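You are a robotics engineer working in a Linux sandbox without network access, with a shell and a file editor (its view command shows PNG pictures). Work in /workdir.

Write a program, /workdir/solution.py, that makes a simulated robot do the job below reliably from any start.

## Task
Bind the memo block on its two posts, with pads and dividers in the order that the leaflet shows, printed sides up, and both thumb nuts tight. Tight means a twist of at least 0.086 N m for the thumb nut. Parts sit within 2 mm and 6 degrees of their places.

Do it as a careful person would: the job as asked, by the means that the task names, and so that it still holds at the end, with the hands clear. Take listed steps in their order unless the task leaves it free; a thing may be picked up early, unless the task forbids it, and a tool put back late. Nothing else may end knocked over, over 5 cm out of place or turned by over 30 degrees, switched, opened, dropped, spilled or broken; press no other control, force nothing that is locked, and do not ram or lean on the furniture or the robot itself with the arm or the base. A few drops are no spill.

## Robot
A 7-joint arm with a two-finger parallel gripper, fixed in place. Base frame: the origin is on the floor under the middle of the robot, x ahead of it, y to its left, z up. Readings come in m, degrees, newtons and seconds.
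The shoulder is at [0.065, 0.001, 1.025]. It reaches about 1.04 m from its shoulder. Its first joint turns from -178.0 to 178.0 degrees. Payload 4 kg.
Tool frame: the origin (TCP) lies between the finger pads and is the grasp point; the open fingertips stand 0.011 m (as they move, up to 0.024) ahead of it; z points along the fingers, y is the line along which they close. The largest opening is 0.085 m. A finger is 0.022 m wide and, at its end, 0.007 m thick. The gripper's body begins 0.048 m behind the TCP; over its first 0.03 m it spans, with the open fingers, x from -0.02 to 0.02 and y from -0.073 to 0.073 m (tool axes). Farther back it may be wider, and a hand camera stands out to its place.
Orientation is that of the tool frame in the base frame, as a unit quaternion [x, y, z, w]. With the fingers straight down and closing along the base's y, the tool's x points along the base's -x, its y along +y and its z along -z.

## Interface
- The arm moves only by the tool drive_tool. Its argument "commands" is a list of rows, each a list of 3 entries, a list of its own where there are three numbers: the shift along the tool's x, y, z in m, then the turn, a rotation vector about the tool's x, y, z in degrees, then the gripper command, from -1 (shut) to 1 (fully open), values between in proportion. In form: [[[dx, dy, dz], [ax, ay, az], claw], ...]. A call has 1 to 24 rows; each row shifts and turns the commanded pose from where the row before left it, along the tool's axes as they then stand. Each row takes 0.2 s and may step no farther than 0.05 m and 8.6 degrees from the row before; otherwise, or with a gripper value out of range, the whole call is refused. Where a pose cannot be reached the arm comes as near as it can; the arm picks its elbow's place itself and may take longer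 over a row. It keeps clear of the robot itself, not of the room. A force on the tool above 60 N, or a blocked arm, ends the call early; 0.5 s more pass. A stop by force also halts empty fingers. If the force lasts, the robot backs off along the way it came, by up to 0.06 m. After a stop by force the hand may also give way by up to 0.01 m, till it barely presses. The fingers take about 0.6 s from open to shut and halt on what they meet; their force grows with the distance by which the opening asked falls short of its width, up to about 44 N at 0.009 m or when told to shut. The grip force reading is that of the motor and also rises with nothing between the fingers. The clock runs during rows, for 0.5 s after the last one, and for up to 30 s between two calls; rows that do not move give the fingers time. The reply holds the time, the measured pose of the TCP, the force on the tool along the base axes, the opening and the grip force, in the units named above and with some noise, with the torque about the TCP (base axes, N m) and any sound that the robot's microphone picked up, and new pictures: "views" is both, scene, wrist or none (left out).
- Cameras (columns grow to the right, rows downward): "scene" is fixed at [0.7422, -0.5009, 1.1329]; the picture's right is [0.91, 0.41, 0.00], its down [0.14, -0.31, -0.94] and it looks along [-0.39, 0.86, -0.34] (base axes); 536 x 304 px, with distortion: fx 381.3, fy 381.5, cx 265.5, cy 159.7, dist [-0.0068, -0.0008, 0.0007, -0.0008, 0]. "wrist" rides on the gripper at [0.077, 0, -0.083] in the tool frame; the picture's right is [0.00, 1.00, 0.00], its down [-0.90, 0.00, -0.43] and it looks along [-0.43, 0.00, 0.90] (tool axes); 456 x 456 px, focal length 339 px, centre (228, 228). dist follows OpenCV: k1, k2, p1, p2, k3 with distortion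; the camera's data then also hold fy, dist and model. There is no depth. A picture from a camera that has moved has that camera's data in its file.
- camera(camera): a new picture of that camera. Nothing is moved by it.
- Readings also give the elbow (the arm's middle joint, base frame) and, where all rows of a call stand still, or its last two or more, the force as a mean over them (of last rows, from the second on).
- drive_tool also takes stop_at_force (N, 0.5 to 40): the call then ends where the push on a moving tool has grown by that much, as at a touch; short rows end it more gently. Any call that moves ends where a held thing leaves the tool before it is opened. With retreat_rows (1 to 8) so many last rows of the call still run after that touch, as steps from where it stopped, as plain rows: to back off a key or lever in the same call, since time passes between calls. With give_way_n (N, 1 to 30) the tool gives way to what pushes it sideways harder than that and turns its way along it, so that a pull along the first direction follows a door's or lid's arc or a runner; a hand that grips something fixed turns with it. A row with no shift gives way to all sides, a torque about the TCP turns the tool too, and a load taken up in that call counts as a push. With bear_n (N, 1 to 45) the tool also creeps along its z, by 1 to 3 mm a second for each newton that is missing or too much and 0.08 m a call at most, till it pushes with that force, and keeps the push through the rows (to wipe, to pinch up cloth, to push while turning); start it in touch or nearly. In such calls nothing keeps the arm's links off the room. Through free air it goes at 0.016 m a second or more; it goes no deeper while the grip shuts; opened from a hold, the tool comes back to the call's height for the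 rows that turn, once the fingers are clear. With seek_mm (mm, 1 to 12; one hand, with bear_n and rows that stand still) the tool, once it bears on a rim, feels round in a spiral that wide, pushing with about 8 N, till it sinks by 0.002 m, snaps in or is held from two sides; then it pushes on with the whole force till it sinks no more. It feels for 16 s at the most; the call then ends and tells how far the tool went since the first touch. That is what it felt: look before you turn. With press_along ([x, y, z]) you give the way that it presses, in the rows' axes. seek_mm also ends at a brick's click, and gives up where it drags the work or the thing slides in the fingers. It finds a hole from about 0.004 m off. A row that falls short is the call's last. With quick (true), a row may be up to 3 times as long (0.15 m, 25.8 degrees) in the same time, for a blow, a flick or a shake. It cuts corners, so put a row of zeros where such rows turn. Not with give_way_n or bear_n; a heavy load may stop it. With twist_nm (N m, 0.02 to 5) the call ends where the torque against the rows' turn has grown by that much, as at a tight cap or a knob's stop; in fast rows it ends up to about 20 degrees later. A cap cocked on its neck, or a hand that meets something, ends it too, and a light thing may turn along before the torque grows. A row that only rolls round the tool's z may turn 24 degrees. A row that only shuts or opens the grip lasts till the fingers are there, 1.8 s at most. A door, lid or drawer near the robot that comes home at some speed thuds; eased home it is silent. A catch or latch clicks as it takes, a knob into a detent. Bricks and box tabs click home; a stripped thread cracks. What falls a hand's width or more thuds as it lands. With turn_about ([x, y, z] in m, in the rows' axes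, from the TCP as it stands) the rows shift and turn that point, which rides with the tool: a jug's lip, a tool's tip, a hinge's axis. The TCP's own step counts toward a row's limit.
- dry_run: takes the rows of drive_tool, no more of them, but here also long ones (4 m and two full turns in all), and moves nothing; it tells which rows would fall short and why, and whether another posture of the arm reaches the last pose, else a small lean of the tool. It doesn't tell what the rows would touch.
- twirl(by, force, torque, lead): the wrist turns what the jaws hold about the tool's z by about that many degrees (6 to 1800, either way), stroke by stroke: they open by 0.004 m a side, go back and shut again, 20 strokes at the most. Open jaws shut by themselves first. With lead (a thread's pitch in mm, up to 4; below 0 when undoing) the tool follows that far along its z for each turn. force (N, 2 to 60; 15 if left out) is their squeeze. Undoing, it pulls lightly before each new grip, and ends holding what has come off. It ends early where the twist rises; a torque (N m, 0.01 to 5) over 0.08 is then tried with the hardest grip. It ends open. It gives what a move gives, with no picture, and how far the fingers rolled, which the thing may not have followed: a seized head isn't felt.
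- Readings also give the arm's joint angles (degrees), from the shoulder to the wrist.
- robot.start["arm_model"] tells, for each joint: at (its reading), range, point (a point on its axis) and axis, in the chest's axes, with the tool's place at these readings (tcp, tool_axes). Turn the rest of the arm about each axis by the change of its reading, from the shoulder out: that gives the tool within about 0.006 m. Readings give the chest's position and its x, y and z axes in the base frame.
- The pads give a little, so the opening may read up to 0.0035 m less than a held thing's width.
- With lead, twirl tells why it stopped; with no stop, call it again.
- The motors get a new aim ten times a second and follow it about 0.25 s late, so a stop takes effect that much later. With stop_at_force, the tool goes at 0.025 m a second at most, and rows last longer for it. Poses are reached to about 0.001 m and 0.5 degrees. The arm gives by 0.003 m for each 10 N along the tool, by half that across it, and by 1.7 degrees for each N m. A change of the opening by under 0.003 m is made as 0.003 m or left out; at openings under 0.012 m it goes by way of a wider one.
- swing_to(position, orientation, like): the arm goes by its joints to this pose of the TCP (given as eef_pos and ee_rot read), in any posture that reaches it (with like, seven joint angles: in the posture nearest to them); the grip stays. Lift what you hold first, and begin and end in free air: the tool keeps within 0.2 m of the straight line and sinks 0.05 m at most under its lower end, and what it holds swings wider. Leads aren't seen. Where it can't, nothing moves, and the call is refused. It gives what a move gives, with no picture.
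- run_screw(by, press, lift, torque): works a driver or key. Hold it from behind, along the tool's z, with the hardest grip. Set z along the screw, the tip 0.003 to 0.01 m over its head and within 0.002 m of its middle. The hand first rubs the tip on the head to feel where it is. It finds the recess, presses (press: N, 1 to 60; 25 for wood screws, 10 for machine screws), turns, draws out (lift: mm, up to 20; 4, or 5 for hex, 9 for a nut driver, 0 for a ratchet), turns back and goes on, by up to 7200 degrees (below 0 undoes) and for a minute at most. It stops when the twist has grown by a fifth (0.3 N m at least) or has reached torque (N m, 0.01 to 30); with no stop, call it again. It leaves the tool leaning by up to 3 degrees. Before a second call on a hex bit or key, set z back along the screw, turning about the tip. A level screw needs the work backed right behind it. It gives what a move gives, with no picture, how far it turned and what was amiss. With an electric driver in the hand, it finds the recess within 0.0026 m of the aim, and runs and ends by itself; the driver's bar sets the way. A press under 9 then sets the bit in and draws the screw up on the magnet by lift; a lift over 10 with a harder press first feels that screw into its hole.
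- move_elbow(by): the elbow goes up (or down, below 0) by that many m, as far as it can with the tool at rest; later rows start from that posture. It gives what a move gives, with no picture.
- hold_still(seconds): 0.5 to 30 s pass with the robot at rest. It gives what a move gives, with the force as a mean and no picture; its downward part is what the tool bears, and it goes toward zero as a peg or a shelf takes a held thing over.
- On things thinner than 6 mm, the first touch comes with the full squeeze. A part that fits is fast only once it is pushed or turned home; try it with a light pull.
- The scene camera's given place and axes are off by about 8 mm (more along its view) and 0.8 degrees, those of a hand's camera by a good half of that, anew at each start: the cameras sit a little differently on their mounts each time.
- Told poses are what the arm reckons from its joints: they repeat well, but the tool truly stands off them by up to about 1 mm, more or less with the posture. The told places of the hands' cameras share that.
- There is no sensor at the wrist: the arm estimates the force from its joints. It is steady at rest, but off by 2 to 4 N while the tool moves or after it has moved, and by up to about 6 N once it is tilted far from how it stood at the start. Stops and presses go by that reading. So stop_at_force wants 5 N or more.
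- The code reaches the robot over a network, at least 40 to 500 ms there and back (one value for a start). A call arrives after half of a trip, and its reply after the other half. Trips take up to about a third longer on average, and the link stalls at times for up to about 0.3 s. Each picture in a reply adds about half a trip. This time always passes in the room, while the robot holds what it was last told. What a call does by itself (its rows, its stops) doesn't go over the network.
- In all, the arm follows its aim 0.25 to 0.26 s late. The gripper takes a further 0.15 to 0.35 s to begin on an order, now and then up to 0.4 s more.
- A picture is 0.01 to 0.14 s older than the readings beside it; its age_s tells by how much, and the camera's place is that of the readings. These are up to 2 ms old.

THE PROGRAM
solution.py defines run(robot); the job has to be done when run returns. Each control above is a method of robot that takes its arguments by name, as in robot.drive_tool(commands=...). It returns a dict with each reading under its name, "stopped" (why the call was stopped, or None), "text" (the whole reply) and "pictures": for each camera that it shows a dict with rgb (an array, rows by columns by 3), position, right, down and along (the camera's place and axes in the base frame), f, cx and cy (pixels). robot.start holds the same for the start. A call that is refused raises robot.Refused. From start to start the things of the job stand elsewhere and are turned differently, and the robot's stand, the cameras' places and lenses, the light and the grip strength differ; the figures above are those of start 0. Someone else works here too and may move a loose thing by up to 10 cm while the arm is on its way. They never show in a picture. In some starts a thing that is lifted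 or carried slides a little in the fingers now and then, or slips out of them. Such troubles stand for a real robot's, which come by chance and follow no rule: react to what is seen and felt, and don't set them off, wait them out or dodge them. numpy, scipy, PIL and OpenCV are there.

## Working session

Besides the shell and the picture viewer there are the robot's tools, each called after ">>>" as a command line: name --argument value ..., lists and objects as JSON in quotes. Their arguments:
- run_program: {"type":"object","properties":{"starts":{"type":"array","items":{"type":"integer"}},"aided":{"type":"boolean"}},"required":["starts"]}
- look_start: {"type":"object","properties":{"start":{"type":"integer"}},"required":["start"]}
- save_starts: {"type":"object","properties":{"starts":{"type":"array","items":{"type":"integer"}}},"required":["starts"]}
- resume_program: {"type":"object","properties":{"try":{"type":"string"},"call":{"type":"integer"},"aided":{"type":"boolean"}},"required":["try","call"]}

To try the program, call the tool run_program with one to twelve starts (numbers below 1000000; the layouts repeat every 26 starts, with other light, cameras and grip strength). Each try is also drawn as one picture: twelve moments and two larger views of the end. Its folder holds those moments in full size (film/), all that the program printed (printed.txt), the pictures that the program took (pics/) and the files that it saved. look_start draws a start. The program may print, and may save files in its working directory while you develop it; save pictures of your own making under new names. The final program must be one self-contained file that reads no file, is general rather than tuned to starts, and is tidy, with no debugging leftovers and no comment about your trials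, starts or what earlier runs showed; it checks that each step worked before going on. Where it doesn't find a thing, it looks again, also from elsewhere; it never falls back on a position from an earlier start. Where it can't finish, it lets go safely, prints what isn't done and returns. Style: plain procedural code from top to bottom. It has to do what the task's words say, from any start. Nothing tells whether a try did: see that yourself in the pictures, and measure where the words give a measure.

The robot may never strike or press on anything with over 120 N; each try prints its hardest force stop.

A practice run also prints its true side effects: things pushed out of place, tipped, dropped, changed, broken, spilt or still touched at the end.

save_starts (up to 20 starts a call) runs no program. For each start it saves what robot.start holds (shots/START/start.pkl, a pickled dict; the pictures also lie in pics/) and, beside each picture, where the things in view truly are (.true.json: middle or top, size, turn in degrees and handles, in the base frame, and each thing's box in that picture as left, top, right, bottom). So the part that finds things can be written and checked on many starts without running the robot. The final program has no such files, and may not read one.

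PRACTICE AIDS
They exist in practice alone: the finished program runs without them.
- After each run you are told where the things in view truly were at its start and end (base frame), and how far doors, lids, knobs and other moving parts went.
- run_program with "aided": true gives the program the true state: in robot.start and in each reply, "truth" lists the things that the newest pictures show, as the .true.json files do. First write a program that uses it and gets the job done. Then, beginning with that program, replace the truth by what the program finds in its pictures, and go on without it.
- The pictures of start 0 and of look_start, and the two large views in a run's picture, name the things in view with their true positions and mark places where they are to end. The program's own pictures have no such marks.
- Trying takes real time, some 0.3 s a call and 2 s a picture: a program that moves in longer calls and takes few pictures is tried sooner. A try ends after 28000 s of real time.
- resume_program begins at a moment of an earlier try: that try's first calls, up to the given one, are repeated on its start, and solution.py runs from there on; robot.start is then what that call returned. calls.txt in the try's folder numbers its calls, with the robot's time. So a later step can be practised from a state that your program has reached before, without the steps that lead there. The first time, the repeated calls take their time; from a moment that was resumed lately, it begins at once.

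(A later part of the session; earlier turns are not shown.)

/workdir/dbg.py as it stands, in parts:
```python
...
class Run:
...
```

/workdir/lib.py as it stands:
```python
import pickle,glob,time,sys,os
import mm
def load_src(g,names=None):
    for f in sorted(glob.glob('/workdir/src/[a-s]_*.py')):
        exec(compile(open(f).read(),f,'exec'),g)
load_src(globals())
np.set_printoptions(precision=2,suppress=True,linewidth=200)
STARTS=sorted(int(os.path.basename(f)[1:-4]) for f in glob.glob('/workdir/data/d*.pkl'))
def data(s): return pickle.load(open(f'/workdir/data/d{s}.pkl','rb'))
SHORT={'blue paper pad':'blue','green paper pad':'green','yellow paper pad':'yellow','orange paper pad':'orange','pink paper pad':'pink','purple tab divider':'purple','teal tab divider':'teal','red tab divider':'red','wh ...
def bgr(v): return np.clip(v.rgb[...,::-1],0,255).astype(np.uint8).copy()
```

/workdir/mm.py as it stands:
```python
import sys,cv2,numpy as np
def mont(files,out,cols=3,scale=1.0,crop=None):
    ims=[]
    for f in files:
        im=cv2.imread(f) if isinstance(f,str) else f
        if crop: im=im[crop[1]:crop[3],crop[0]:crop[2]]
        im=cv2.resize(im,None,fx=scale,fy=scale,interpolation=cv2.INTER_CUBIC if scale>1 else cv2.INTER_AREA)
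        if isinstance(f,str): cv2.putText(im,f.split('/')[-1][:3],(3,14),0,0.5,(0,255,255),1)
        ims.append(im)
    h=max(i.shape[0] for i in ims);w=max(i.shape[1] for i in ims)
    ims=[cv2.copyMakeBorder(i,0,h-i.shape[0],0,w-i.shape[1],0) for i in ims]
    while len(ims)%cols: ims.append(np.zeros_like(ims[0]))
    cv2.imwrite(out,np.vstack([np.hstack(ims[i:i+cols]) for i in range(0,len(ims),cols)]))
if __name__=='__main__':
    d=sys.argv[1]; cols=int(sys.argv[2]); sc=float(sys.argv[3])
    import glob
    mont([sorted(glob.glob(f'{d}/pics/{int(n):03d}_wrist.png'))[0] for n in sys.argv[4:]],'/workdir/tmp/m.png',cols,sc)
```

>>> run_program --starts '[125,110,117,130,131,132,133,134,135,136,137,138]'

```text
start 125: the program ran to its end; ended at 1499 s after 703 calls; force stops 1, the hardest at 60 N; side effects: none; picture: runs/036_start125/film.png
truly, at the start (base frame, m): memo block base middle [0.409, 0.401, 0.773], turned 117.0 degrees; blue paper pad middle [0.135, 0.448, 0.757], turned -119.0 degrees; purple tab divider middle [0.642, 0.247, 0.754], turned -41.0 degrees; green paper pad middle [0.238, 0.351, 0.751], turned 158.0 degrees; teal tab divider middle [0.304, 0.571, 0.754], turned -45.0 degrees; yellow paper pad middle [0.671, 0.056, 0.755], turned 4.0 degrees; red tab divider middle [0.175, 0.441, 0.754], turned -45.0 degrees; orange paper pad middle [0.313, 0.574, 0.757], turned 131.0 degrees; white tab divider middle [0.755, 0.148, 0.754], turned -41.0 degrees; pink paper pad middle [0.009, 0.616, 0.75], turned 171.0 degrees; floral memo cover middle [0.751, 0.247, 0.745], turned -29.0 degrees; brass binding strip middle [0.635, 0.013, 0.754], turned -41.0 degrees; thumb nut middle [0.498, 0.091, 0.752], turned -75.0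 degrees; thumb nut middle [0.384, 0.225, 0.746], turned 159.0 degrees; pad board middle [0.189, 0.562, 0.746], turned -45.0 degrees
truly, at the end (base frame, m): memo block base middle [0.466, 0.292, 0.773], turned 135.0 degrees; blue paper pad middle [0.464, 0.291, 0.768], turned 135.0 degrees; purple tab divider middle [0.468, 0.293, 0.771], turned 135.0 degrees; green paper pad middle [0.466, 0.29, 0.774], turned 134.0 degrees; teal tab divider middle [0.468, 0.294, 0.777], turned 135.0 degrees; yellow paper pad middle [0.465, 0.29, 0.78], turned 135.0 degrees; red tab divider middle [0.468, 0.293, 0.783], turned 135.0 degrees; orange paper pad middle [0.465, 0.29, 0.786], turned 135.0 degrees; white tab divider middle [0.467, 0.294, 0.789], turned 135.0 degrees; pink paper pad middle [0.464, 0.291, 0.792], turned 135.0 degrees; floral memo cover middle [0.465, 0.29, 0.796], turned 135.0 degrees; brass binding strip middle [0.453, 0.278, 0.798], turned 134.0 degrees; thumb nut middle [0.498, 0.091, 0.752], turned -75.0 degrees; thumb nut middle [0.478, 0.253, 0.806], turned 173.0 degrees; memo block leaflet middle [0.613, 0.528, 0.873], turned -47.0 degrees
Not done: nut, nut
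stack 11 nuts 0 views 140 cpu 90

start 110: the program ran to its end; ended at 1334 s after 693 calls; force stops 0; side effects: none; picture: runs/036_start110/film.png
truly, at the start (base frame, m): memo block base middle [0.466, 0.306, 0.773], turned 178.0 degrees; blue paper pad middle [0.075, 0.486, 0.746], turned 130.0 degrees; purple tab divider middle [0.715, 0.181, 0.754], turned -47.0 degrees; green paper pad middle [0.2, 0.546, 0.753], turned 69.0 degrees; teal tab divider middle [0.397, 0.499, 0.754], turned -45.0 degrees; yellow paper pad middle [0.646, 0.207, 0.755], turned 30.0 degrees; red tab divider middle [0.267, 0.368, 0.754], turned -45.0 degrees; orange paper pad middle [0.293, 0.607, 0.755], turned -45.0 degrees; white tab divider middle [0.817, 0.071, 0.754], turned -47.0 degrees; pink paper pad middle [0.385, 0.661, 0.742], turned 132.0 degrees; floral memo cover middle [0.851, 0.002, 0.752], turned -162.0 degrees; brass binding strip middle [0.685, -0.052, 0.754], turned -47.0 degrees; thumb nut middle [0.477, 0.153, 0.746], turned -173.0 degrees; thumb nut middle [0.734, -0.048, 0.752], turned -56.0 degrees; pad board middle [0.281, 0.489, 0.746], turned -45.0 degrees
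truly, at the end (base frame, m): memo block base middle [0.466, 0.304, 0.773], turned 177.0 degrees; blue paper pad middle [0.466, 0.302, 0.768], turned 177.0 degrees; purple tab divider middle [0.467, 0.306, 0.771], turned 177.0 degrees; green paper pad middle [0.465, 0.302, 0.774], turned 178.0 degrees; teal tab divider middle [0.466, 0.307, 0.777], turned 177.0 degrees; yellow paper pad middle [0.465, 0.302, 0.78], turned 177.0 degrees; red tab divider middle [0.467, 0.306, 0.783], turned 177.0 degrees; orange paper pad middle [0.466, 0.302, 0.786], turned 177.0 degrees; white tab divider middle [0.466, 0.306, 0.789], turned 177.0 degrees; pink paper pad middle [0.465, 0.302, 0.792], turned 178.0 degrees; floral memo cover middle [0.465, 0.302, 0.796], turned 178.0 degrees; brass binding strip middle [0.465, 0.285, 0.798], turned -2.0 degrees; thumb nut middle [0.501, 0.284, 0.806], turned 172.0 degrees; thumb nut middle [0.429, 0.287, 0.806], turned -11.0 degrees
stack 11 nuts 2 views 115 cpu 80

start 117: the program ran to its end; ended at 1358 s after 689 calls; force stops 0; side effects: none; picture: runs/036_start117/film.png
truly, at the start (base frame, m): memo block base middle [0.375, 0.452, 0.773], turned 115.0 degrees; blue paper pad middle [0.209, 0.722, 0.752], turned -108.0 degrees; purple tab divider middle [0.569, 0.326, 0.754], turned -45.0 degrees; green paper pad middle [-0.005, 0.572, 0.753], turned 39.0 degrees; teal tab divider middle [0.229, 0.626, 0.754], turned -48.0 degrees; yellow paper pad middle [0.553, 0.109, 0.756], turned -74.0 degrees; red tab divider middle [0.093, 0.502, 0.754], turned -48.0 degrees; orange paper pad middle [0.124, 0.815, 0.75], turned 29.0 degrees; white tab divider middle [0.675, 0.22, 0.754], turned -45.0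 degrees; pink paper pad middle [0.063, 0.677, 0.755], turned -48.0 degrees; floral memo cover middle [0.524, 0.278, 0.752], turned 46.0 degrees; brass binding strip middle [0.548, 0.093, 0.754], turned -45.0 degrees; thumb nut middle [0.448, 0.091, 0.746], turned 103.0 degrees; thumb nut middle [0.279, 0.408, 0.746], turned 98.0 degrees; pad board middle [0.113, 0.622, 0.746], turned -48.0 degrees
truly, at the end (base frame, m): memo block base middle [0.374, 0.452, 0.773], turned 115.0 degrees; blue paper pad middle [0.373, 0.45, 0.768], turned 114.0 degrees; purple tab divider middle [0.376, 0.452, 0.771], turned 115.0 degrees; green paper pad middle [0.372, 0.451, 0.774], turned 115.0 degrees; teal tab divider middle [0.376, 0.453, 0.777], turned 115.0 degrees; yellow paper pad middle [0.372, 0.451, 0.78], turned 115.0 degrees; red tab divider middle [0.375, 0.452, 0.783], turned 115.0 degrees; orange paper pad middle [0.372, 0.451, 0.786], turned 115.0 degrees; white tab divider middle [0.376, 0.452, 0.789], turned 115.0 degrees; pink paper pad middle [0.372, 0.451, 0.792], turned 115.0 degrees; floral memo cover middle [0.372, 0.451, 0.796], turned 116.0 degrees; brass binding strip middle [0.357, 0.443, 0.798], turned 115.0 degrees; thumb nut middle [0.342, 0.476, 0.806], turned 125.0 degrees; thumb nut middle [0.372, 0.411, 0.806], turned 54.0 degrees
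stack 11 nuts 2 views 112 cpu 75

start 130: the program ran to its end; ended at 1216 s after 616 calls; force stops 0; side effects: none; picture: runs/036_start130/film.png
truly, at the start (base frame, m): memo block base middle [0.394, 0.421, 0.773], turned 118.0 degrees; blue paper pad middle [0.115, 0.451, 0.757], turned 115.0 degrees; purple tab divider middle [0.563, 0.231, 0.754], turned -45.0 degrees; green paper pad middle [0.01, 0.553, 0.755], turned -48.0 degrees; teal tab divider middle [0.244, 0.561, 0.754], turned -48.0 degrees; yellow paper pad middle [0.479, 0.006, 0.752], turned -155.0 degrees; red tab divider middle [0.107, 0.438, 0.754], turned -48.0 degrees; orange paper pad middle [0.144, 0.734, 0.753], turned 26.0 degrees; white tab divider middle [0.668, 0.125, 0.754], turned -45.0 degrees; pink paper pad middle [0.191, 0.595, 0.757], turned 62.0 degrees; floral memo cover middle [0.674, 0.266, 0.744], turned 15.0 degrees; brass binding strip middle [0.541, -0.002, 0.754], turned -46.0 degrees; thumb nut middle [0.359, 0.232, 0.746], turned -73.0 degrees; thumb nut middle [0.235, 0.365, 0.746], turned 90.0 degrees; pad board middle [0.128, 0.558, 0.746], turned -48.0 degrees
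truly, at the end (base frame, m): memo block base middle [0.392, 0.42, 0.773], turned 118.0 degrees; blue paper pad middle [0.39, 0.419, 0.768], turned 118.0 degrees; purple tab divider middle [0.394, 0.422, 0.771], turned 118.0 degrees; green paper pad middle [0.39, 0.419, 0.774], turned 117.0 degrees; teal tab divider middle [0.393, 0.421, 0.777], turned 118.0 degrees; yellow paper pad middle [0.39, 0.419, 0.78], turned 118.0 degrees; red tab divider middle [0.393, 0.421, 0.783], turned 118.0 degrees; orange paper pad middle [0.39, 0.419, 0.786], turned 118.0 degrees; white tab divider middle [0.394, 0.421, 0.789], turned 118.0 degrees; pink paper pad middle [0.39, 0.419, 0.792], turned 118.0 degrees; floral memo cover middle [0.39, 0.418, 0.796], turned 118.0 degrees; brass binding strip middle [0.375, 0.411, 0.798], turned 118.0 degrees; thumb nut middle [0.359, 0.443, 0.806], turned -94.0 degrees; thumb nut middle [0.392, 0.379, 0.806], turned 52.0 degrees; memo block leaflet middle [0.532, 0.532, 0.873], turned -45.0 degrees
stack 11 nuts 2 views 105 cpu 68

start 131: the program ran to its end; ended at 577 s after 391 calls; force stops 0; side effects: none; picture: runs/036_start131/film.png
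truly, at the start (base frame, m): memo block base middle [0.453, 0.47, 0.773], turned 84.0 degrees; blue paper pad middle [0.334, 0.578, 0.755], turned -45.0 degrees; purple tab divider middle [0.695, 0.31, 0.754], turned -42.0 degrees; green paper pad middle [0.087, 0.645, 0.75], turned -57.0 degrees; teal tab divider middle [0.397, 0.64, 0.754], turned -45.0 degrees; yellow paper pad middle [0.566, 0.366, 0.742], turned -75.0 degrees; red tab divider middle [0.267, 0.51, 0.754], turned -45.0 degrees; orange paper pad middle [0.33, 0.779, 0.75], turned -11.0 degrees; white tab divider middle [0.807, 0.21, 0.754], turned -42.0 degrees; pink paper pad middle [0.221, 0.554, 0.757], turned 99.0 degrees; floral memo cover middle [0.792, 0.055, 0.749], turned 142.0 degrees; brass binding strip middle [0.688, 0.076, 0.754], turned -42.0 degrees; thumb nut middle [0.592, 0.094, 0.748], turned 3.0 degrees; thumb nut middle [0.466, 0.301, 0.746], turned 152.0 degrees; pad board middle [0.281, 0.631, 0.746], turned -45.0 degrees
truly, at the end (base frame, m): memo block base middle [0.453, 0.47, 0.773], turned 84.0 degrees; blue paper pad middle [0.451, 0.471, 0.768], turned 84.0 degrees; purple tab divider middle [0.455, 0.47, 0.771], turned 84.0 degrees; green paper pad middle [0.452, 0.47, 0.774], turned 84.0 degrees; teal tab divider middle [0.456, 0.47, 0.777], turned 84.0 degrees; yellow paper pad middle [0.452, 0.471, 0.78], turned 85.0 degrees; red tab divider middle [0.267, 0.511, 0.754], turned -45.0 degrees; orange paper pad middle [0.335, 0.775, 0.749], turned 1.0 degrees; white tab divider middle [0.805, 0.207, 0.754], turned -40.0 degrees; pink paper pad middle [0.269, 0.512, 0.757], turned -45.0 degrees; floral memo cover middle [0.796, 0.058, 0.749], turned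 142.0 degrees; brass binding strip middle [0.688, 0.076, 0.754], turned -42.0 degrees; thumb nut middle [0.592, 0.094, 0.748], turned 3.0 degrees; thumb nut middle [0.466, 0.301, 0.746], turned 152.0 degrees
Not done: red, orange, white, pink, cover, strip, nut, nut
stack 5 nuts 0 views 89 cpu 83

start 132: the program ran to its end; ended at 633 s after 381 calls; force stops 0; side effects: none; picture: runs/036_start132/film.png
truly, at the start (base frame, m): memo block base middle [0.403, 0.354, 0.773], turned 68.0 degrees; blue paper pad middle [0.289, 0.397, 0.745], turned -129.0 degrees; purple tab divider middle [0.64, 0.255, 0.754], turned -45.0 degrees; green paper pad middle [0.151, 0.465, 0.757], turned -91.0 degrees; teal tab divider middle [0.326, 0.569, 0.754], turned -45.0 degrees; yellow paper pad middle [0.706, -0.013, 0.751], turned 169.0 degrees; red tab divider middle [0.196, 0.439, 0.754], turned -45.0 degrees; orange paper pad middle [0.27, 0.685, 0.751], turned -141.0 degrees; white tab divider middle [0.746, 0.149, 0.754], turned -45.0 degrees; pink paper pad middle [0.051, 0.612, 0.752], turned 98.0 degrees; floral memo cover middle [0.815, 0.131, 0.754], turned -153.0 degrees; brass binding strip middle [0.618, 0.022, 0.754], turned -45.0 degrees; thumb nut middle [0.403, 0.154, 0.746], turned 1.0 degrees; thumb nut middle [0.441, 0.232, 0.746], turned 124.0 degrees; pad board middle [0.211, 0.56, 0.746], turned -45.0 degrees
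truly, at the end (base frame, m): memo block base middle [0.403, 0.354, 0.773], turned 68.0 degrees; blue paper pad middle [0.401, 0.356, 0.768], turned 68.0 degrees; purple tab divider middle [0.406, 0.353, 0.771], turned 69.0 degrees; green paper pad middle [0.402, 0.355, 0.774], turned 69.0 degrees; teal tab divider middle [0.405, 0.353, 0.777], turned 69.0 degrees; yellow paper pad middle [0.402, 0.355, 0.78], turned 69.0 degrees; red tab divider middle [0.344, 0.358, 0.756], turned 68.0 degrees; orange paper pad middle [0.27, 0.685, 0.751], turned -141.0 degrees; white tab divider middle [0.746, 0.149, 0.754], turned -45.0 degrees; pink paper pad middle [0.051, 0.612, 0.752], turned 98.0 degrees; floral memo cover middle [0.816, 0.131, 0.754], turned -153.0 degrees; brass binding strip middle [0.618, 0.022, 0.754], turned -45.0 degrees; thumb nut middle [0.403, 0.154, 0.746], turned 1.0 degrees; thumb nut middle [0.441, 0.232, 0.746], turned 124.0 degrees; memo block leaflet middle [0.563, 0.569, 0.873], turned -46.0 degrees
Not done: red, orange, white, pink, cover, strip, nut, nut
stack 5 nuts 0 views 92 cpu 119

start 133: the program ran to its end; ended at 1081 s after 733 calls; force stops 0; side effects: none; picture: runs/036_start133/film.png
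truly, at the start (base frame, m): memo block base middle [0.359, 0.461, 0.773], turned -15.0 degrees; blue paper pad middle [0.051, 0.624, 0.753], turned 57.0 degrees; purple tab divider middle [0.564, 0.312, 0.754], turned -41.0 degrees; green paper pad middle [-0.011, 0.737, 0.746], turned 55.0 degrees; teal tab divider middle [0.253, 0.653, 0.754], turned -46.0 degrees; yellow paper pad middle [0.72, 0.248, 0.753], turned 17.0 degrees; red tab divider middle [0.122, 0.524, 0.754], turned -46.0 degrees; orange paper pad middle [0.184, 0.792, 0.75], turned -87.0 degrees; white tab divider middle [0.677, 0.214, 0.754], turned -41.0 degrees; pink paper pad middle [0.105, 0.457, 0.746], turned 132.0 degrees; floral memo cover middle [0.546, 0.093, 0.756], turned 72.0 degrees; brass binding strip middle [0.559, 0.078, 0.754], turned -41.0 degrees; thumb nut middle [0.419, 0.317, 0.746], turned -107.0 degrees; thumb nut middle [0.253, 0.392, 0.746], turned 178.0 degrees; memo block leaflet middle [0.509, 0.635, 0.873], turned -45.0 degrees; cover board middle [0.563, 0.196, 0.746], turned -41.0 degrees
truly, at the end (base frame, m): memo block base middle [0.353, 0.464, 0.773], turned -12.0 degrees; blue paper pad middle [0.353, 0.465, 0.768], turned -12.0 degrees; purple tab divider middle [0.353, 0.461, 0.771], turned -12.0 degrees; green paper pad middle [0.352, 0.466, 0.774], turned -12.0 degrees; teal tab divider middle [0.351, 0.462, 0.777], turned -12.0 degrees; yellow paper pad middle [0.352, 0.466, 0.78], turned -13.0 degrees; red tab divider middle [0.352, 0.462, 0.783], turned -12.0 degrees; orange paper pad middle [0.353, 0.467, 0.786], turned -12.0 degrees; white tab divider middle [0.352, 0.463, 0.789], turned -12.0 degrees; pink paper pad middle [0.352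, 0.466, 0.792], turned -12.0 degrees; floral memo cover middle [0.352, 0.466, 0.795], turned -12.0 degrees; brass binding strip middle [0.356, 0.483, 0.797], turned -12.0 degrees; thumb nut middle [0.319, 0.476, 0.803], turned -20.0 degrees; thumb nut middle [0.253, 0.392, 0.746], turned 178.0 degrees
Not done: nut, nut
stack 11 nuts 0 views 161 cpu 85

start 134: the program ran to its end; ended at 1179 s after 596 calls; force stops 0; side effects: none; picture: runs/036_start134/film.png
truly, at the start (base frame, m): memo block base middle [0.383, 0.407, 0.773], turned 120.0 degrees; blue paper pad middle [0.135, 0.458, 0.757], turned 71.0 degrees; purple tab divider middle [0.61, 0.267, 0.754], turned -46.0 degrees; green paper pad middle [0.26, 0.551, 0.756], turned -82.0 degrees; teal tab divider middle [0.292, 0.595, 0.754], turned -46.0 degrees; yellow paper pad middle [0.582, 0.044, 0.757], turned -168.0 degrees; red tab divider middle [0.16, 0.467, 0.754], turned -46.0 degrees; orange paper pad middle [0.238, 0.766, 0.746], turned 68.0 degrees; white tab divider middle [0.714, 0.16, 0.754], turned -41.0 degrees; pink paper pad middle [0.048, 0.699, 0.75], turned -56.0 degrees; floral memo cover middle [0.755, 0.208, 0.75], turned 158.0 degrees; brass binding strip middle [0.583, 0.035, 0.754], turned -47.0 degrees; thumb nut middle [0.353, 0.276, 0.746], turned 153.0 degrees; thumb nut middle [0.466, 0.32, 0.746], turned 5.0 degrees; pad board middle [0.177, 0.588, 0.746], turned -46.0 degrees
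truly, at the end (base frame, m): memo block base middle [0.381, 0.406, 0.773], turned 120.0 degrees; blue paper pad middle [0.379, 0.405, 0.768], turned 120.0 degrees; purple tab divider middle [0.383, 0.407, 0.771], turned 120.0 degrees; green paper pad middle [0.38, 0.405, 0.774], turned 120.0 degrees; teal tab divider middle [0.383, 0.407, 0.777], turned 120.0 degrees; yellow paper pad middle [0.38, 0.405, 0.78], turned 120.0 degrees; red tab divider middle [0.383, 0.407, 0.783], turned 120.0 degrees; orange paper pad middle [0.379, 0.405, 0.786], turned 120.0 degrees; white tab divider middle [0.383, 0.407, 0.789], turned 120.0 degrees; pink paper pad middle [0.379, 0.405, 0.792], turned 120.0 degrees; floral memo cover middle [0.379, 0.405, 0.796], turned 120.0 degrees; brass binding strip middle [0.365, 0.397, 0.798], turned 120.0 degrees; thumb nut middle [0.347, 0.428, 0.806], turned 137.0 degrees; thumb nut middle [0.383, 0.366, 0.806], turned -17.0 degrees; memo block leaflet middle [0.568, 0.569, 0.873], turned -45.0 degrees
stack 11 nuts 2 views 105 cpu 66

start 135: the program ran to its end; ended at 1175 s after 601 calls; force stops 0; side effects: none; picture: runs/036_start135/film.png
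truly, at the start (base frame, m): memo block base middle [0.375, 0.285, 0.773], turned 3.0 degrees; blue paper pad middle [0.201, 0.334, 0.751], turned -129.0 degrees; purple tab divider middle [0.574, 0.237, 0.754], turned -46.0 degrees; green paper pad middle [0.025, 0.597, 0.75], turned 15.0 degrees; teal tab divider middle [0.291, 0.534, 0.754], turned -45.0 degrees; yellow paper pad middle [0.597, -0.053, 0.751], turned -160.0 degrees; red tab divider middle [0.161, 0.404, 0.754], turned -45.0 degrees; orange paper pad middle [0.329, 0.717, 0.742], turned -86.0 degrees; white tab divider middle [0.679, 0.13, 0.754], turned -46.0 degrees; pink paper pad middle [0.287, 0.523, 0.757], turned 168.0 degrees; floral memo cover middle [0.538, 0.012, 0.756], turned -151.0 degrees; thumb nut middle [0.498, 0.334, 0.746], turned -64.0 degrees; thumb nut middle [0.495, 0.171, 0.752], turned -129.0 degrees; memo block leaflet middle [0.576, 0.48, 0.873], turned -45.0 degrees; cover board middle [0.563, 0.122, 0.746], turned -46.0 degrees
truly, at the end (base frame, m): memo block base middle [0.375, 0.286, 0.773], turned 3.0 degrees; blue paper pad middle [0.374, 0.288, 0.768], turned 3.0 degrees; purple tab divider middle [0.375, 0.284, 0.771], turned 3.0 degrees; green paper pad middle [0.375, 0.288, 0.774], turned 3.0 degrees; teal tab divider middle [0.375, 0.284, 0.777], turned 4.0 degrees; yellow paper pad middle [0.375, 0.288, 0.78], turned 3.0 degrees; red tab divider middle [0.375, 0.284, 0.783], turned 3.0 degrees; orange paper pad middle [0.375, 0.288, 0.786], turned 3.0 degrees; white tab divider middle [0.375, 0.284, 0.789], turned 3.0 degrees; pink paper pad middle [0.374, 0.287, 0.792], turned 4.0 degrees; floral memo cover middle [0.374, 0.287, 0.796], turned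 4.0 degrees; brass binding strip middle [0.374, 0.304, 0.798], turned 4.0 degrees; thumb nut middle [0.338, 0.303, 0.806], turned -86.0 degrees; thumb nut middle [0.41, 0.307, 0.806], turned -143.0 degrees; memo block leaflet middle [0.576, 0.48, 0.873], turned -45.0 degrees
stack 11 nuts 2 views 105 cpu 72

start 136: the program ran to its end; ended at 1204 s after 771 calls; force stops 0; side effects: none; picture: runs/036_start136/film.png
truly, at the start (base frame, m): memo block base middle [0.466, 0.306, 0.773], turned 178.0 degrees; blue paper pad middle [0.075, 0.486, 0.746], turned 130.0 degrees; purple tab divider middle [0.715, 0.181, 0.754], turned -47.0 degrees; green paper pad middle [0.2, 0.546, 0.753], turned 69.0 degrees; teal tab divider middle [0.397, 0.499, 0.754], turned -45.0 degrees; yellow paper pad middle [0.646, 0.207, 0.755], turned 30.0 degrees; red tab divider middle [0.267, 0.368, 0.754], turned -45.0 degrees; orange paper pad middle [0.293, 0.607, 0.755], turned -45.0 degrees; white tab divider middle [0.817, 0.071, 0.754], turned -47.0 degrees; pink paper pad middle [0.385, 0.661, 0.742], turned 132.0 degrees; floral memo cover middle [0.851, 0.002, 0.752], turned -162.0 degrees; brass binding strip middle [0.685, -0.052, 0.754], turned -47.0 degrees; thumb nut middle [0.477, 0.153, 0.746], turned -173.0 degrees; thumb nut middle [0.734, -0.048, 0.752], turned -56.0 degrees; pad board middle [0.281, 0.489, 0.746], turned -45.0 degrees
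truly, at the end (base frame, m): memo block base middle [0.466, 0.306, 0.773], turned 178.0 degrees; blue paper pad middle [0.466, 0.304, 0.768], turned 178.0 degrees; purple tab divider middle [0.466, 0.308, 0.771], turned 178.0 degrees; green paper pad middle [0.466, 0.304, 0.774], turned 178.0 degrees; teal tab divider middle [0.466, 0.307, 0.777], turned 178.0 degrees; yellow paper pad middle [0.466, 0.304, 0.78], turned 178.0 degrees; red tab divider middle [0.466, 0.308, 0.783], turned 178.0 degrees; orange paper pad middle [0.466, 0.304, 0.786], turned 178.0 degrees; white tab divider middle [0.466, 0.308, 0.789], turned 178.0 degrees; pink paper pad middle [0.467, 0.303, 0.792], turned 178.0 degrees; floral memo cover middle [0.466, 0.303, 0.795], turned 178.0 degrees; brass binding strip middle [0.465, 0.286, 0.797], turned -2.0 degrees; thumb nut middle [0.477, 0.153, 0.746], turned -173.0 degrees; thumb nut middle [0.734, -0.048, 0.752], turned -56.0 degrees
Not done: strip, nut, nut
stack 10 nuts 0 views 154 cpu 106

start 137: the program ran to its end; ended at 1434 s after 705 calls; force stops 0; side effects: none; picture: runs/036_start137/film.png
truly, at the start (base frame, m): memo block base middle [0.494, 0.457, 0.773], turned 116.0 degrees; blue paper pad middle [0.199, 0.46, 0.757], turned -175.0 degrees; purple tab divider middle [0.67, 0.308, 0.754], turned -44.0 degrees; green paper pad middle [0.093, 0.547, 0.748], turned -129.0 degrees; teal tab divider middle [0.345, 0.575, 0.754], turned -49.0 degrees; yellow paper pad middle [0.874, 0.207, 0.751], turned -145.0 degrees; red tab divider middle [0.206, 0.455, 0.754], turned -49.0 degrees; orange paper pad middle [0.376, 0.743, 0.742], turned 93.0 degrees; white tab divider middle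 [0.777, 0.203, 0.754], turned -44.0 degrees; pink paper pad middle [0.34, 0.52, 0.756], turned -144.0 degrees; floral memo cover middle [0.459, 0.184, 0.745], turned 137.0 degrees; brass binding strip middle [0.651, 0.075, 0.754], turned -44.0 degrees; thumb nut middle [0.378, 0.359, 0.746], turned 70.0 degrees; thumb nut middle [0.541, 0.209, 0.752], turned 22.0 degrees; memo block leaflet middle [0.636, 0.57, 0.873], turned -46.0 degrees; pad board middle [0.23, 0.575, 0.746], turned -49.0 degrees
truly, at the end (base frame, m): memo block base middle [0.492, 0.457, 0.773], turned 116.0 degrees; blue paper pad middle [0.491, 0.456, 0.768], turned 116.0 degrees; purple tab divider middle [0.494, 0.458, 0.771], turned 116.0 degrees; green paper pad middle [0.49, 0.456, 0.774], turned 116.0 degrees; teal tab divider middle [0.495, 0.457, 0.777], turned 115.0 degrees; yellow paper pad middle [0.491, 0.457, 0.78], turned 115.0 degrees; red tab divider middle [0.494, 0.458, 0.783], turned 116.0 degrees; orange paper pad middle [0.491, 0.457, 0.786], turned 116.0 degrees; white tab divider middle [0.494, 0.458, 0.789], turned 116.0 degrees; pink paper pad middle [0.491, 0.456, 0.792], turned 115.0 degrees; floral memo cover middle [0.491, 0.457, 0.796], turned 116.0 degrees; brass binding strip middle [0.475, 0.449, 0.798], turned 116.0 degrees; thumb nut middle [0.491, 0.416, 0.806], turned 33.0 degrees; thumb nut middle [0.46, 0.481, 0.806], turned -6.0 degrees
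stack 11 nuts 2 views 119 cpu 78

start 138: the program ran to its end; ended at 1326 s after 730 calls; force stops 0; side effects: none; picture: runs/036_start138/film.png
truly, at the start (base frame, m): memo block base middle [0.477, 0.356, 0.773], turned -143.0 degrees; blue paper pad middle [0.207, 0.692, 0.754], turned -125.0 degrees; purple tab divider middle [0.672, 0.253, 0.754], turned -44.0 degrees; green paper pad middle [0.161, 0.531, 0.754], turned 132.0 degrees; teal tab divider middle [0.366, 0.586, 0.754], turned -39.0 degrees; yellow paper pad middle [0.621, 0.231, 0.756], turned -6.0 degrees; red tab divider middle [0.25, 0.444, 0.754], turned -40.0 degrees; orange paper pad middle [0.324, 0.653, 0.756], turned 22.0 degrees; white tab divider middle [0.779, 0.148, 0.754], turned -44.0 degrees; pink paper pad middle [0.297, 0.376, 0.75], turned -140.0 degrees; floral memo cover middle [0.733, -0.011, 0.749], turned 97.0 degrees; brass binding strip middle [0.653, 0.019, 0.754], turned -44.0 degrees; thumb nut middle [0.578, 0.428, 0.746], turned -7.0 degrees; thumb nut middle [0.929, 0.237, 0.746], turned 95.0 degrees; pad board middle [0.253, 0.566, 0.746], turned -39.0 degrees
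truly, at the end (base frame, m): memo block base middle [0.477, 0.356, 0.773], turned -143.0 degrees; blue paper pad middle [0.479, 0.355, 0.768], turned -143.0 degrees; purple tab divider middle [0.475, 0.358, 0.771], turned -143.0 degrees; green paper pad middle [0.477, 0.355, 0.774], turned -143.0 degrees; teal tab divider middle [0.476, 0.358, 0.777], turned -143.0 degrees; yellow paper pad middle [0.478, 0.354, 0.78], turned -143.0 degrees; red tab divider middle [0.476, 0.358, 0.783], turned -143.0 degrees; orange paper pad middle [0.478, 0.355, 0.786], turned -143.0 degrees; white tab divider middle [0.476, 0.358, 0.789], turned -143.0 degrees; pink paper pad middle [0.478, 0.354, 0.792], turned -143.0 degrees; floral memo cover middle [0.478, 0.355, 0.796], turned -143.0 degrees; brass binding strip middle [0.489, 0.341, 0.798], turned 37.0 degrees; thumb nut middle [0.517, 0.363, 0.806], turned 14.0 degrees; thumb nut middle [0.46, 0.319, 0.806], turned 122.0 degrees
stack 11 nuts 2 views 122 cpu 79
```

```bash
cd /workdir
N=26 ./show.sh 131 132
```

```text
== runs/036_start131
  172 v24  best_grasp green -> plan(spin180 lean14 shift0 depth1.8 cost4.2 roll34 direct) (87.0 644.5 751.2 y-56.8 t18.7) sh0.97
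  363 v49  feel  -> 9.07m touch z778.8
  366 v49  unearth red
  411 v62  look_for -> False
  438 v66  feel  -> 6.96m touch z778.8
  448 v68  best_grasp orange -> plan(skew28/0 spin0 lean46 shift0 depth3.0 cost4.9 roll-67 INDIRECT) (330.7 778.9 752.0 y-10.8 t6.9) sh0.98
  452 v69  best_grasp orange -> plan(skew28/0 spin0 lean46 shift0 depth3.0 cost4.9 roll-67 INDIRECT) (330.6 779.1 751.8 y-10.8 t6.6) sh0.94
  462 v69  SHORT clock: 461.6|eef_pos: [0.3215, 0.7787, 0.776]|ee_rot: [0.93, 0.141, 0.333, -0.06]|contact_force: [-1.4, 1.7, 2.5]|mean force: [-1.46, 1.66, 2.5]|ft_to wa
  466 v69  SHORT clock: 465.6|eef_pos: [0.3227, 0.7768, 0.8054]|ee_rot: [0.931, 0.137, 0.334, -0.059]|contact_force: [-0.8, 0.4, -2.5]|mean force: [-0.75, 0.41, -2.55] wa
  491 v72  SHORT stopped in row 3: the held thing left the tool; the commanded pose is now the measured one want (799.4 221.8 776.1 y-42.1 t22.1) at (799.6 222.6 778.7 y-
  568 v89  look_for -> False
  568 v89  unearth -> False 
..12
== runs/036_start132
   68 v10  best_grasp blue -> plan(spin180 lean14 shift-8 depth4.6 cost5.0 roll-7 INDIRECT) (289.2 397.2 747.2 y-129.4 t6.0) sh0.97
   73 v11  best_grasp blue -> plan(spin180 lean14 shift-12 depth5.0 cost5.1 roll-7 INDIRECT) (288.9 397.3 747.5 y-129.5 t6.0) sh0.95
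   96 v13  feel  -> 4.09m touch z775.9
  208 v28  best_grasp green -> plan(spin180 lean14 shift0 depth3.5 cost5.2 roll11 INDIRECT) (150.6 464.8 759.1 y-91.5 t1.0) sh1.00
  212 v29  best_grasp green -> plan(spin180 lean14 shift0 depth3.1 cost5.6 roll11 INDIRECT) (150.7 464.9 758.8 y-91.5 t0.9) sh0.95
  238 v31  feel  -> 7.09m touch z778.0
  358 v46  best_grasp yellow -> plan(spin180 lean14 shift0 depth5.5 cost4.7 roll-11 INDIRECT) (706.8 -12.4 754.1 y168.6 t8.7) sh1.00
  366 v48  best_grasp yellow -> plan(spin180 lean14 shift0 depth5.5 cost4.7 roll-11 INDIRECT) (706.5 -12.4 753.6 y168.7 t8.9) sh0.98
  374 v50  best_grasp yellow -> plan(spin180 lean14 shift0 depth5.5 cost4.7 roll-11 INDIRECT) (706.6 -12.5 753.4 y168.7 t9.0) sh0.98
  382 v52  best_grasp yellow -> plan(spin180 lean14 shift0 depth5.5 cost4.7 roll-11 INDIRECT) (706.4 -12.6 753.3 y168.7 t9.0) sh0.98
  390 v54  best_grasp yellow -> plan(spin180 lean14 shift0 depth5.5 cost4.7 roll-11 INDIRECT) (706.5 -12.5 753.5 y168.7 t9.0) sh0.98
  394 v55  best_grasp yellow -> plan(spin180 lean14 shift0 depth5.5 cost4.7 roll-11 INDIRECT) (706.2 -12.4 753.3 y168.7 t8.3) sh0.94
  410 v56  SHORT stopped in row 9: the held thing left the tool; the commanded pose is now the measured one want (512.0 128.9 800.5 y135.1 t14.0) at (633.8 41.6 796.4 y45
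  413 v56  unearth yellow
  416 v57  look_for -> True
  416 v57  unearth -> True
  419 v58  best_grasp yellow -> plan(spin180 lean14 shift0 depth5.5 cost4.8 roll36 INDIRECT) (648.3 25.2 759.1 y-145.1 t1.1) sh1.00
  423 v59  best_grasp yellow -> plan(spin180 lean14 shift0 depth5.5 cost4.8 roll36 INDIRECT) (648.0 25.4 759.4 y-145.1 t1.2) sh0.99
  443 v61  feel  -> 3.30m touch z773.9
  527 v72  SHORT stopped in row 6: the held thing left the tool; the commanded pose is now the measured one want (405.0 363.2 833.2 y68.6 t13.9) at (396.3 362.3 836.6 y68
  527 v72  hover_over_posts -> None
  530 v72  thread_on -> False
  530 v72  unearth red
  532 v73  look_for -> True
  532 v73  unearth -> True
  536 v74  best_grasp red -> None (340.6 359.9 753.3 y67.9 t30.8) sh0.93 
..120
```

```bash
cd /workdir && N=40 ./show.sh 125
```

```text
== runs/036_start125
    1 v0   SHORT stopped in row 2: the arm was blocked (arm near the robot's body); the commanded pose is now the measured one want (-30.2 459.0 1070.0 y180.0 t0.1) at (-
  231 v30  unearth teal
  282 v43  look_for -> False
  319 v47  feel  -> 5.93m touch z777.1
  325 v48  unearth -> True
  352 v51  refit_held  -> 2.07m (-17.6 0.0 15.1 y-179.9 t13.3) gap51.9 F20 sh0.56 0.81
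  470 v65  refit_held  -> 2.03m (6.4 0.1 21.7 y-179.8 t13.6) gap51.9 F19 sh0.49 0.89
  858 v109 ease_down (408.1 359.4 840.2 y45.9 t0.0) -> 8.62m of 12.0 miss [ 0.   -0.07] F[-2.4, -1.6, 9.0]
 1233 v109 tighten -> 0.00m
 1233 v109 take_off
 1359 v109 take_off -> None
 1359 v109 screw_on -> False
 1359 v109 unearth nut
 1366 v111 look_for -> True
 1366 v111 unearth -> True
 1390 v114 refit_held  -> None (0.5 0.3 13.5 y29.7 t0.1) gap22.6 F20 sh0.75 0.81
 1394 v114 SHORT stopped in row 14: the force on the tool passed its limit at 60 N (the readings are from after the stop); the commanded pose is now the measured one want
 1396 v114 SHORT stopped in row 4: the held thing left the tool; the commanded pose is now the measured one want (390.8 297.3 1010.7 y31.4 t3.2) at (426.9 297.2 940.8 y31
 1406 v114 SHORT clock: 1405.8|eef_pos: [0.4846, 0.27, 0.8029]|ee_rot: [0.967, 0.255, 0.003, 0.002]|contact_force: [-6.3, 0.8, 13.3]|mean force: [-6.35, 0.88, 13.34]|f wa
 1408 v114 SHORT clock: 1408.2|eef_pos: [0.4855, 0.2652, 0.8277]|ee_rot: [0.967, 0.255, 0.0, 0.001]|contact_force: [-2.8, -1.4, -0.8]|mean force: [-2.77, -1.43, -0.85] wa
 1408 v114 unearth nut
 1451 v127 look_for -> False
 1495 v140 look_for -> False
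 1495 v140 unearth -> False 
..24
```

```bash
cd /workdir && sed -n '/^  84[0-9] v10[6-9]/,/v114 unearth/p' runs/036_start125/log.txt | cut -c1-260 | head -50
```

```text
  845 v108   refit_held  -> 0.26m (1.2 -0.0 14.0 y20.2 t0.2) gap21.8 F20 sh0.60 0.65
  845 v108   refit_base  -> True (409.6 401.0 766.7 y116.9 t0.0)
  848 v109   refit_held  -> 0.11m (1.3 -0.1 14.0 y18.9 t0.2) gap21.8 F19 sh0.75 0.81
  848 v109  hover_over_posts -> (408.1 359.4 840.2 y45.9 t0.0) 
  858 v109  ease_down (408.1 359.4 840.2 y45.9 t0.0) -> 8.62m of 12.0 miss [ 0.   -0.07] F[-2.4, -1.6, 9.0]
  858 v109  start_nut -> (408.1 359.4 840.2 y45.9 t0.0) z831.6
  870 v109  twirl None z828.4 930.0 [-1.5, -1.0, 0.0] 
  932 v109  twirl None z827.2 890.0 [-1.4, -0.7, 0.7] 
 1002 v109  twirl the twist at the wrist rose to the torque asked for z826.9 258.0 [-1.8, -1.4, 1.8] 
 1041 v109  twirl None z828.2 556.0 [-1.4, -2.1, 1.0] 
 1103 v109  twirl None z829.7 661.0 [-1.3, -1.6, 1.5] 
 1171 v109  twirl the twist at the wrist rose to the torque asked for z829.2 353.0 [-2.3, -0.1, 1.3] 
 1233 v109  tighten -> 0.00m 
 1233 v109  take_off
 1233 v109   twirl None z830.1 -781.0 [-3.1, -0.1, 0.9] 
 1301 v109   twirl it turns too hard, or the strokes slip, at about 0.18 N m z830.9 -193.0 [-1.6, -1.8, 0.3] 
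 1356 v109   set_down
 1359 v109   set_down -> None 
 1359 v109  take_off -> None 
 1359 v109 screw_on -> False 
 1359 v109 unearth nut
 1359 v109  look_for nut
 1366 v111   locate_on_block nut -> (417.1 361.4 807.0 y116.9 t0.0) sh0.96
 1366 v111  look_for -> True 
 1366 v111 unearth -> True 
 1366 v111 pick_up nut True
 1368 v112  locate_on_block nut -> (417.0 362.3 811.7 y116.9 t0.0) sh0.92
 1368 v112  best_grasp nut -> plan(spin270 lean0 shift0 depth9.5 cost0.1 roll-19 direct) (417.0 362.3 811.7 y116.9 t0.0) sh0.92
 1373 v113  locate_on_block nut -> (415.3 361.2 808.3 y116.9 t0.0) sh0.92
 1373 v113  best_grasp nut -> plan(spin30 lean0 shift0 depth9.5 cost0.1 roll-15 direct) (417.1 362.2 811.3 y-0.0 t0.0) sh0.92
 1384 v113  feel  -> -1.04m  z824.5
 1390 v114  refit_held  -> None (0.5 0.3 13.5 y29.7 t0.1) gap22.6 F20 sh0.75 0.81
 1390 v114  set_down
 1390 v114   best_grasp nut -> plan(spin30 lean0 shift0 depth9.5 cost0.0 roll-2 direct) (484.6 265.2 753.7 y0.0 t0.0) sh0.92
 1390 v114   parking_pose nut -> (484.1 265.2 767.3 y29.7 t0.0) 
 1394 v114   SHORT stopped in row 14: the force on the tool passed its limit at 60 N (the readings are from after the stop); the commanded pose is now the measured one want (484.1 265.2 792.3 y29.7 t0.0) at (470.3 297.7 824.5 y31.4 t3.2) [30.6, 40.4, -5.2, 92.
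 1396 v114   SHORT stopped in row 4: the held thing left the tool; the commanded pose is now the measured one want (390.8 297.3 1010.7 y31.4 t3.2) at (426.9 297.2 940.8 y31.4 t3.3) [32.5, 27.2, -6.4, 91.6, -0.2, 60.3, -6.6]
 1396 v114   swing (395.0 287.6 1010.7 y29.7 t0.0)
 1397 v114   swing -> None 
 1406 v114   SHORT clock: 1405.8|eef_pos: [0.4846, 0.27, 0.8029]|ee_rot: [0.967, 0.255, 0.003, 0.002]|contact_force: [-6.3, 0.8, 13.3]|mean force: [-6.35, 0.88, 13.34]|f want (484.1 265.2 792.3 y29.7 t0.0) at (484.5 270.2 803.2 y29.5 t0.4) [33.4, 42.1, 1.5, 93
 1408 v114   SHORT clock: 1408.2|eef_pos: [0.4855, 0.2652, 0.8277]|ee_rot: [0.967, 0.255, 0.0, 0.001]|contact_force: [-2.8, -1.4, -0.8]|mean force: [-2.77, -1.43, -0.85] want (484.5 270.2 838.2 y29.5 t0.4) at (485.4 265.4 828.0 y29.5 t0.1) [32.7, 39.6, 1.4, 92
 1408 v114  set_down -> None 
 1408 v114 pick_up -> False gap85.0 F0
 1408 v114 unearth nut
```

```bash
cd /workdir && python3 - <<'P'
from dbg import *
import mm
r=Run('036_start125')
ims=[cv2.imread(r.pics[n-1]) for n in (109,110,112,113,114,115)]
mm.mont(ims,'tmp/m.png',3,0.9)
P
```

```text
(no output)
```

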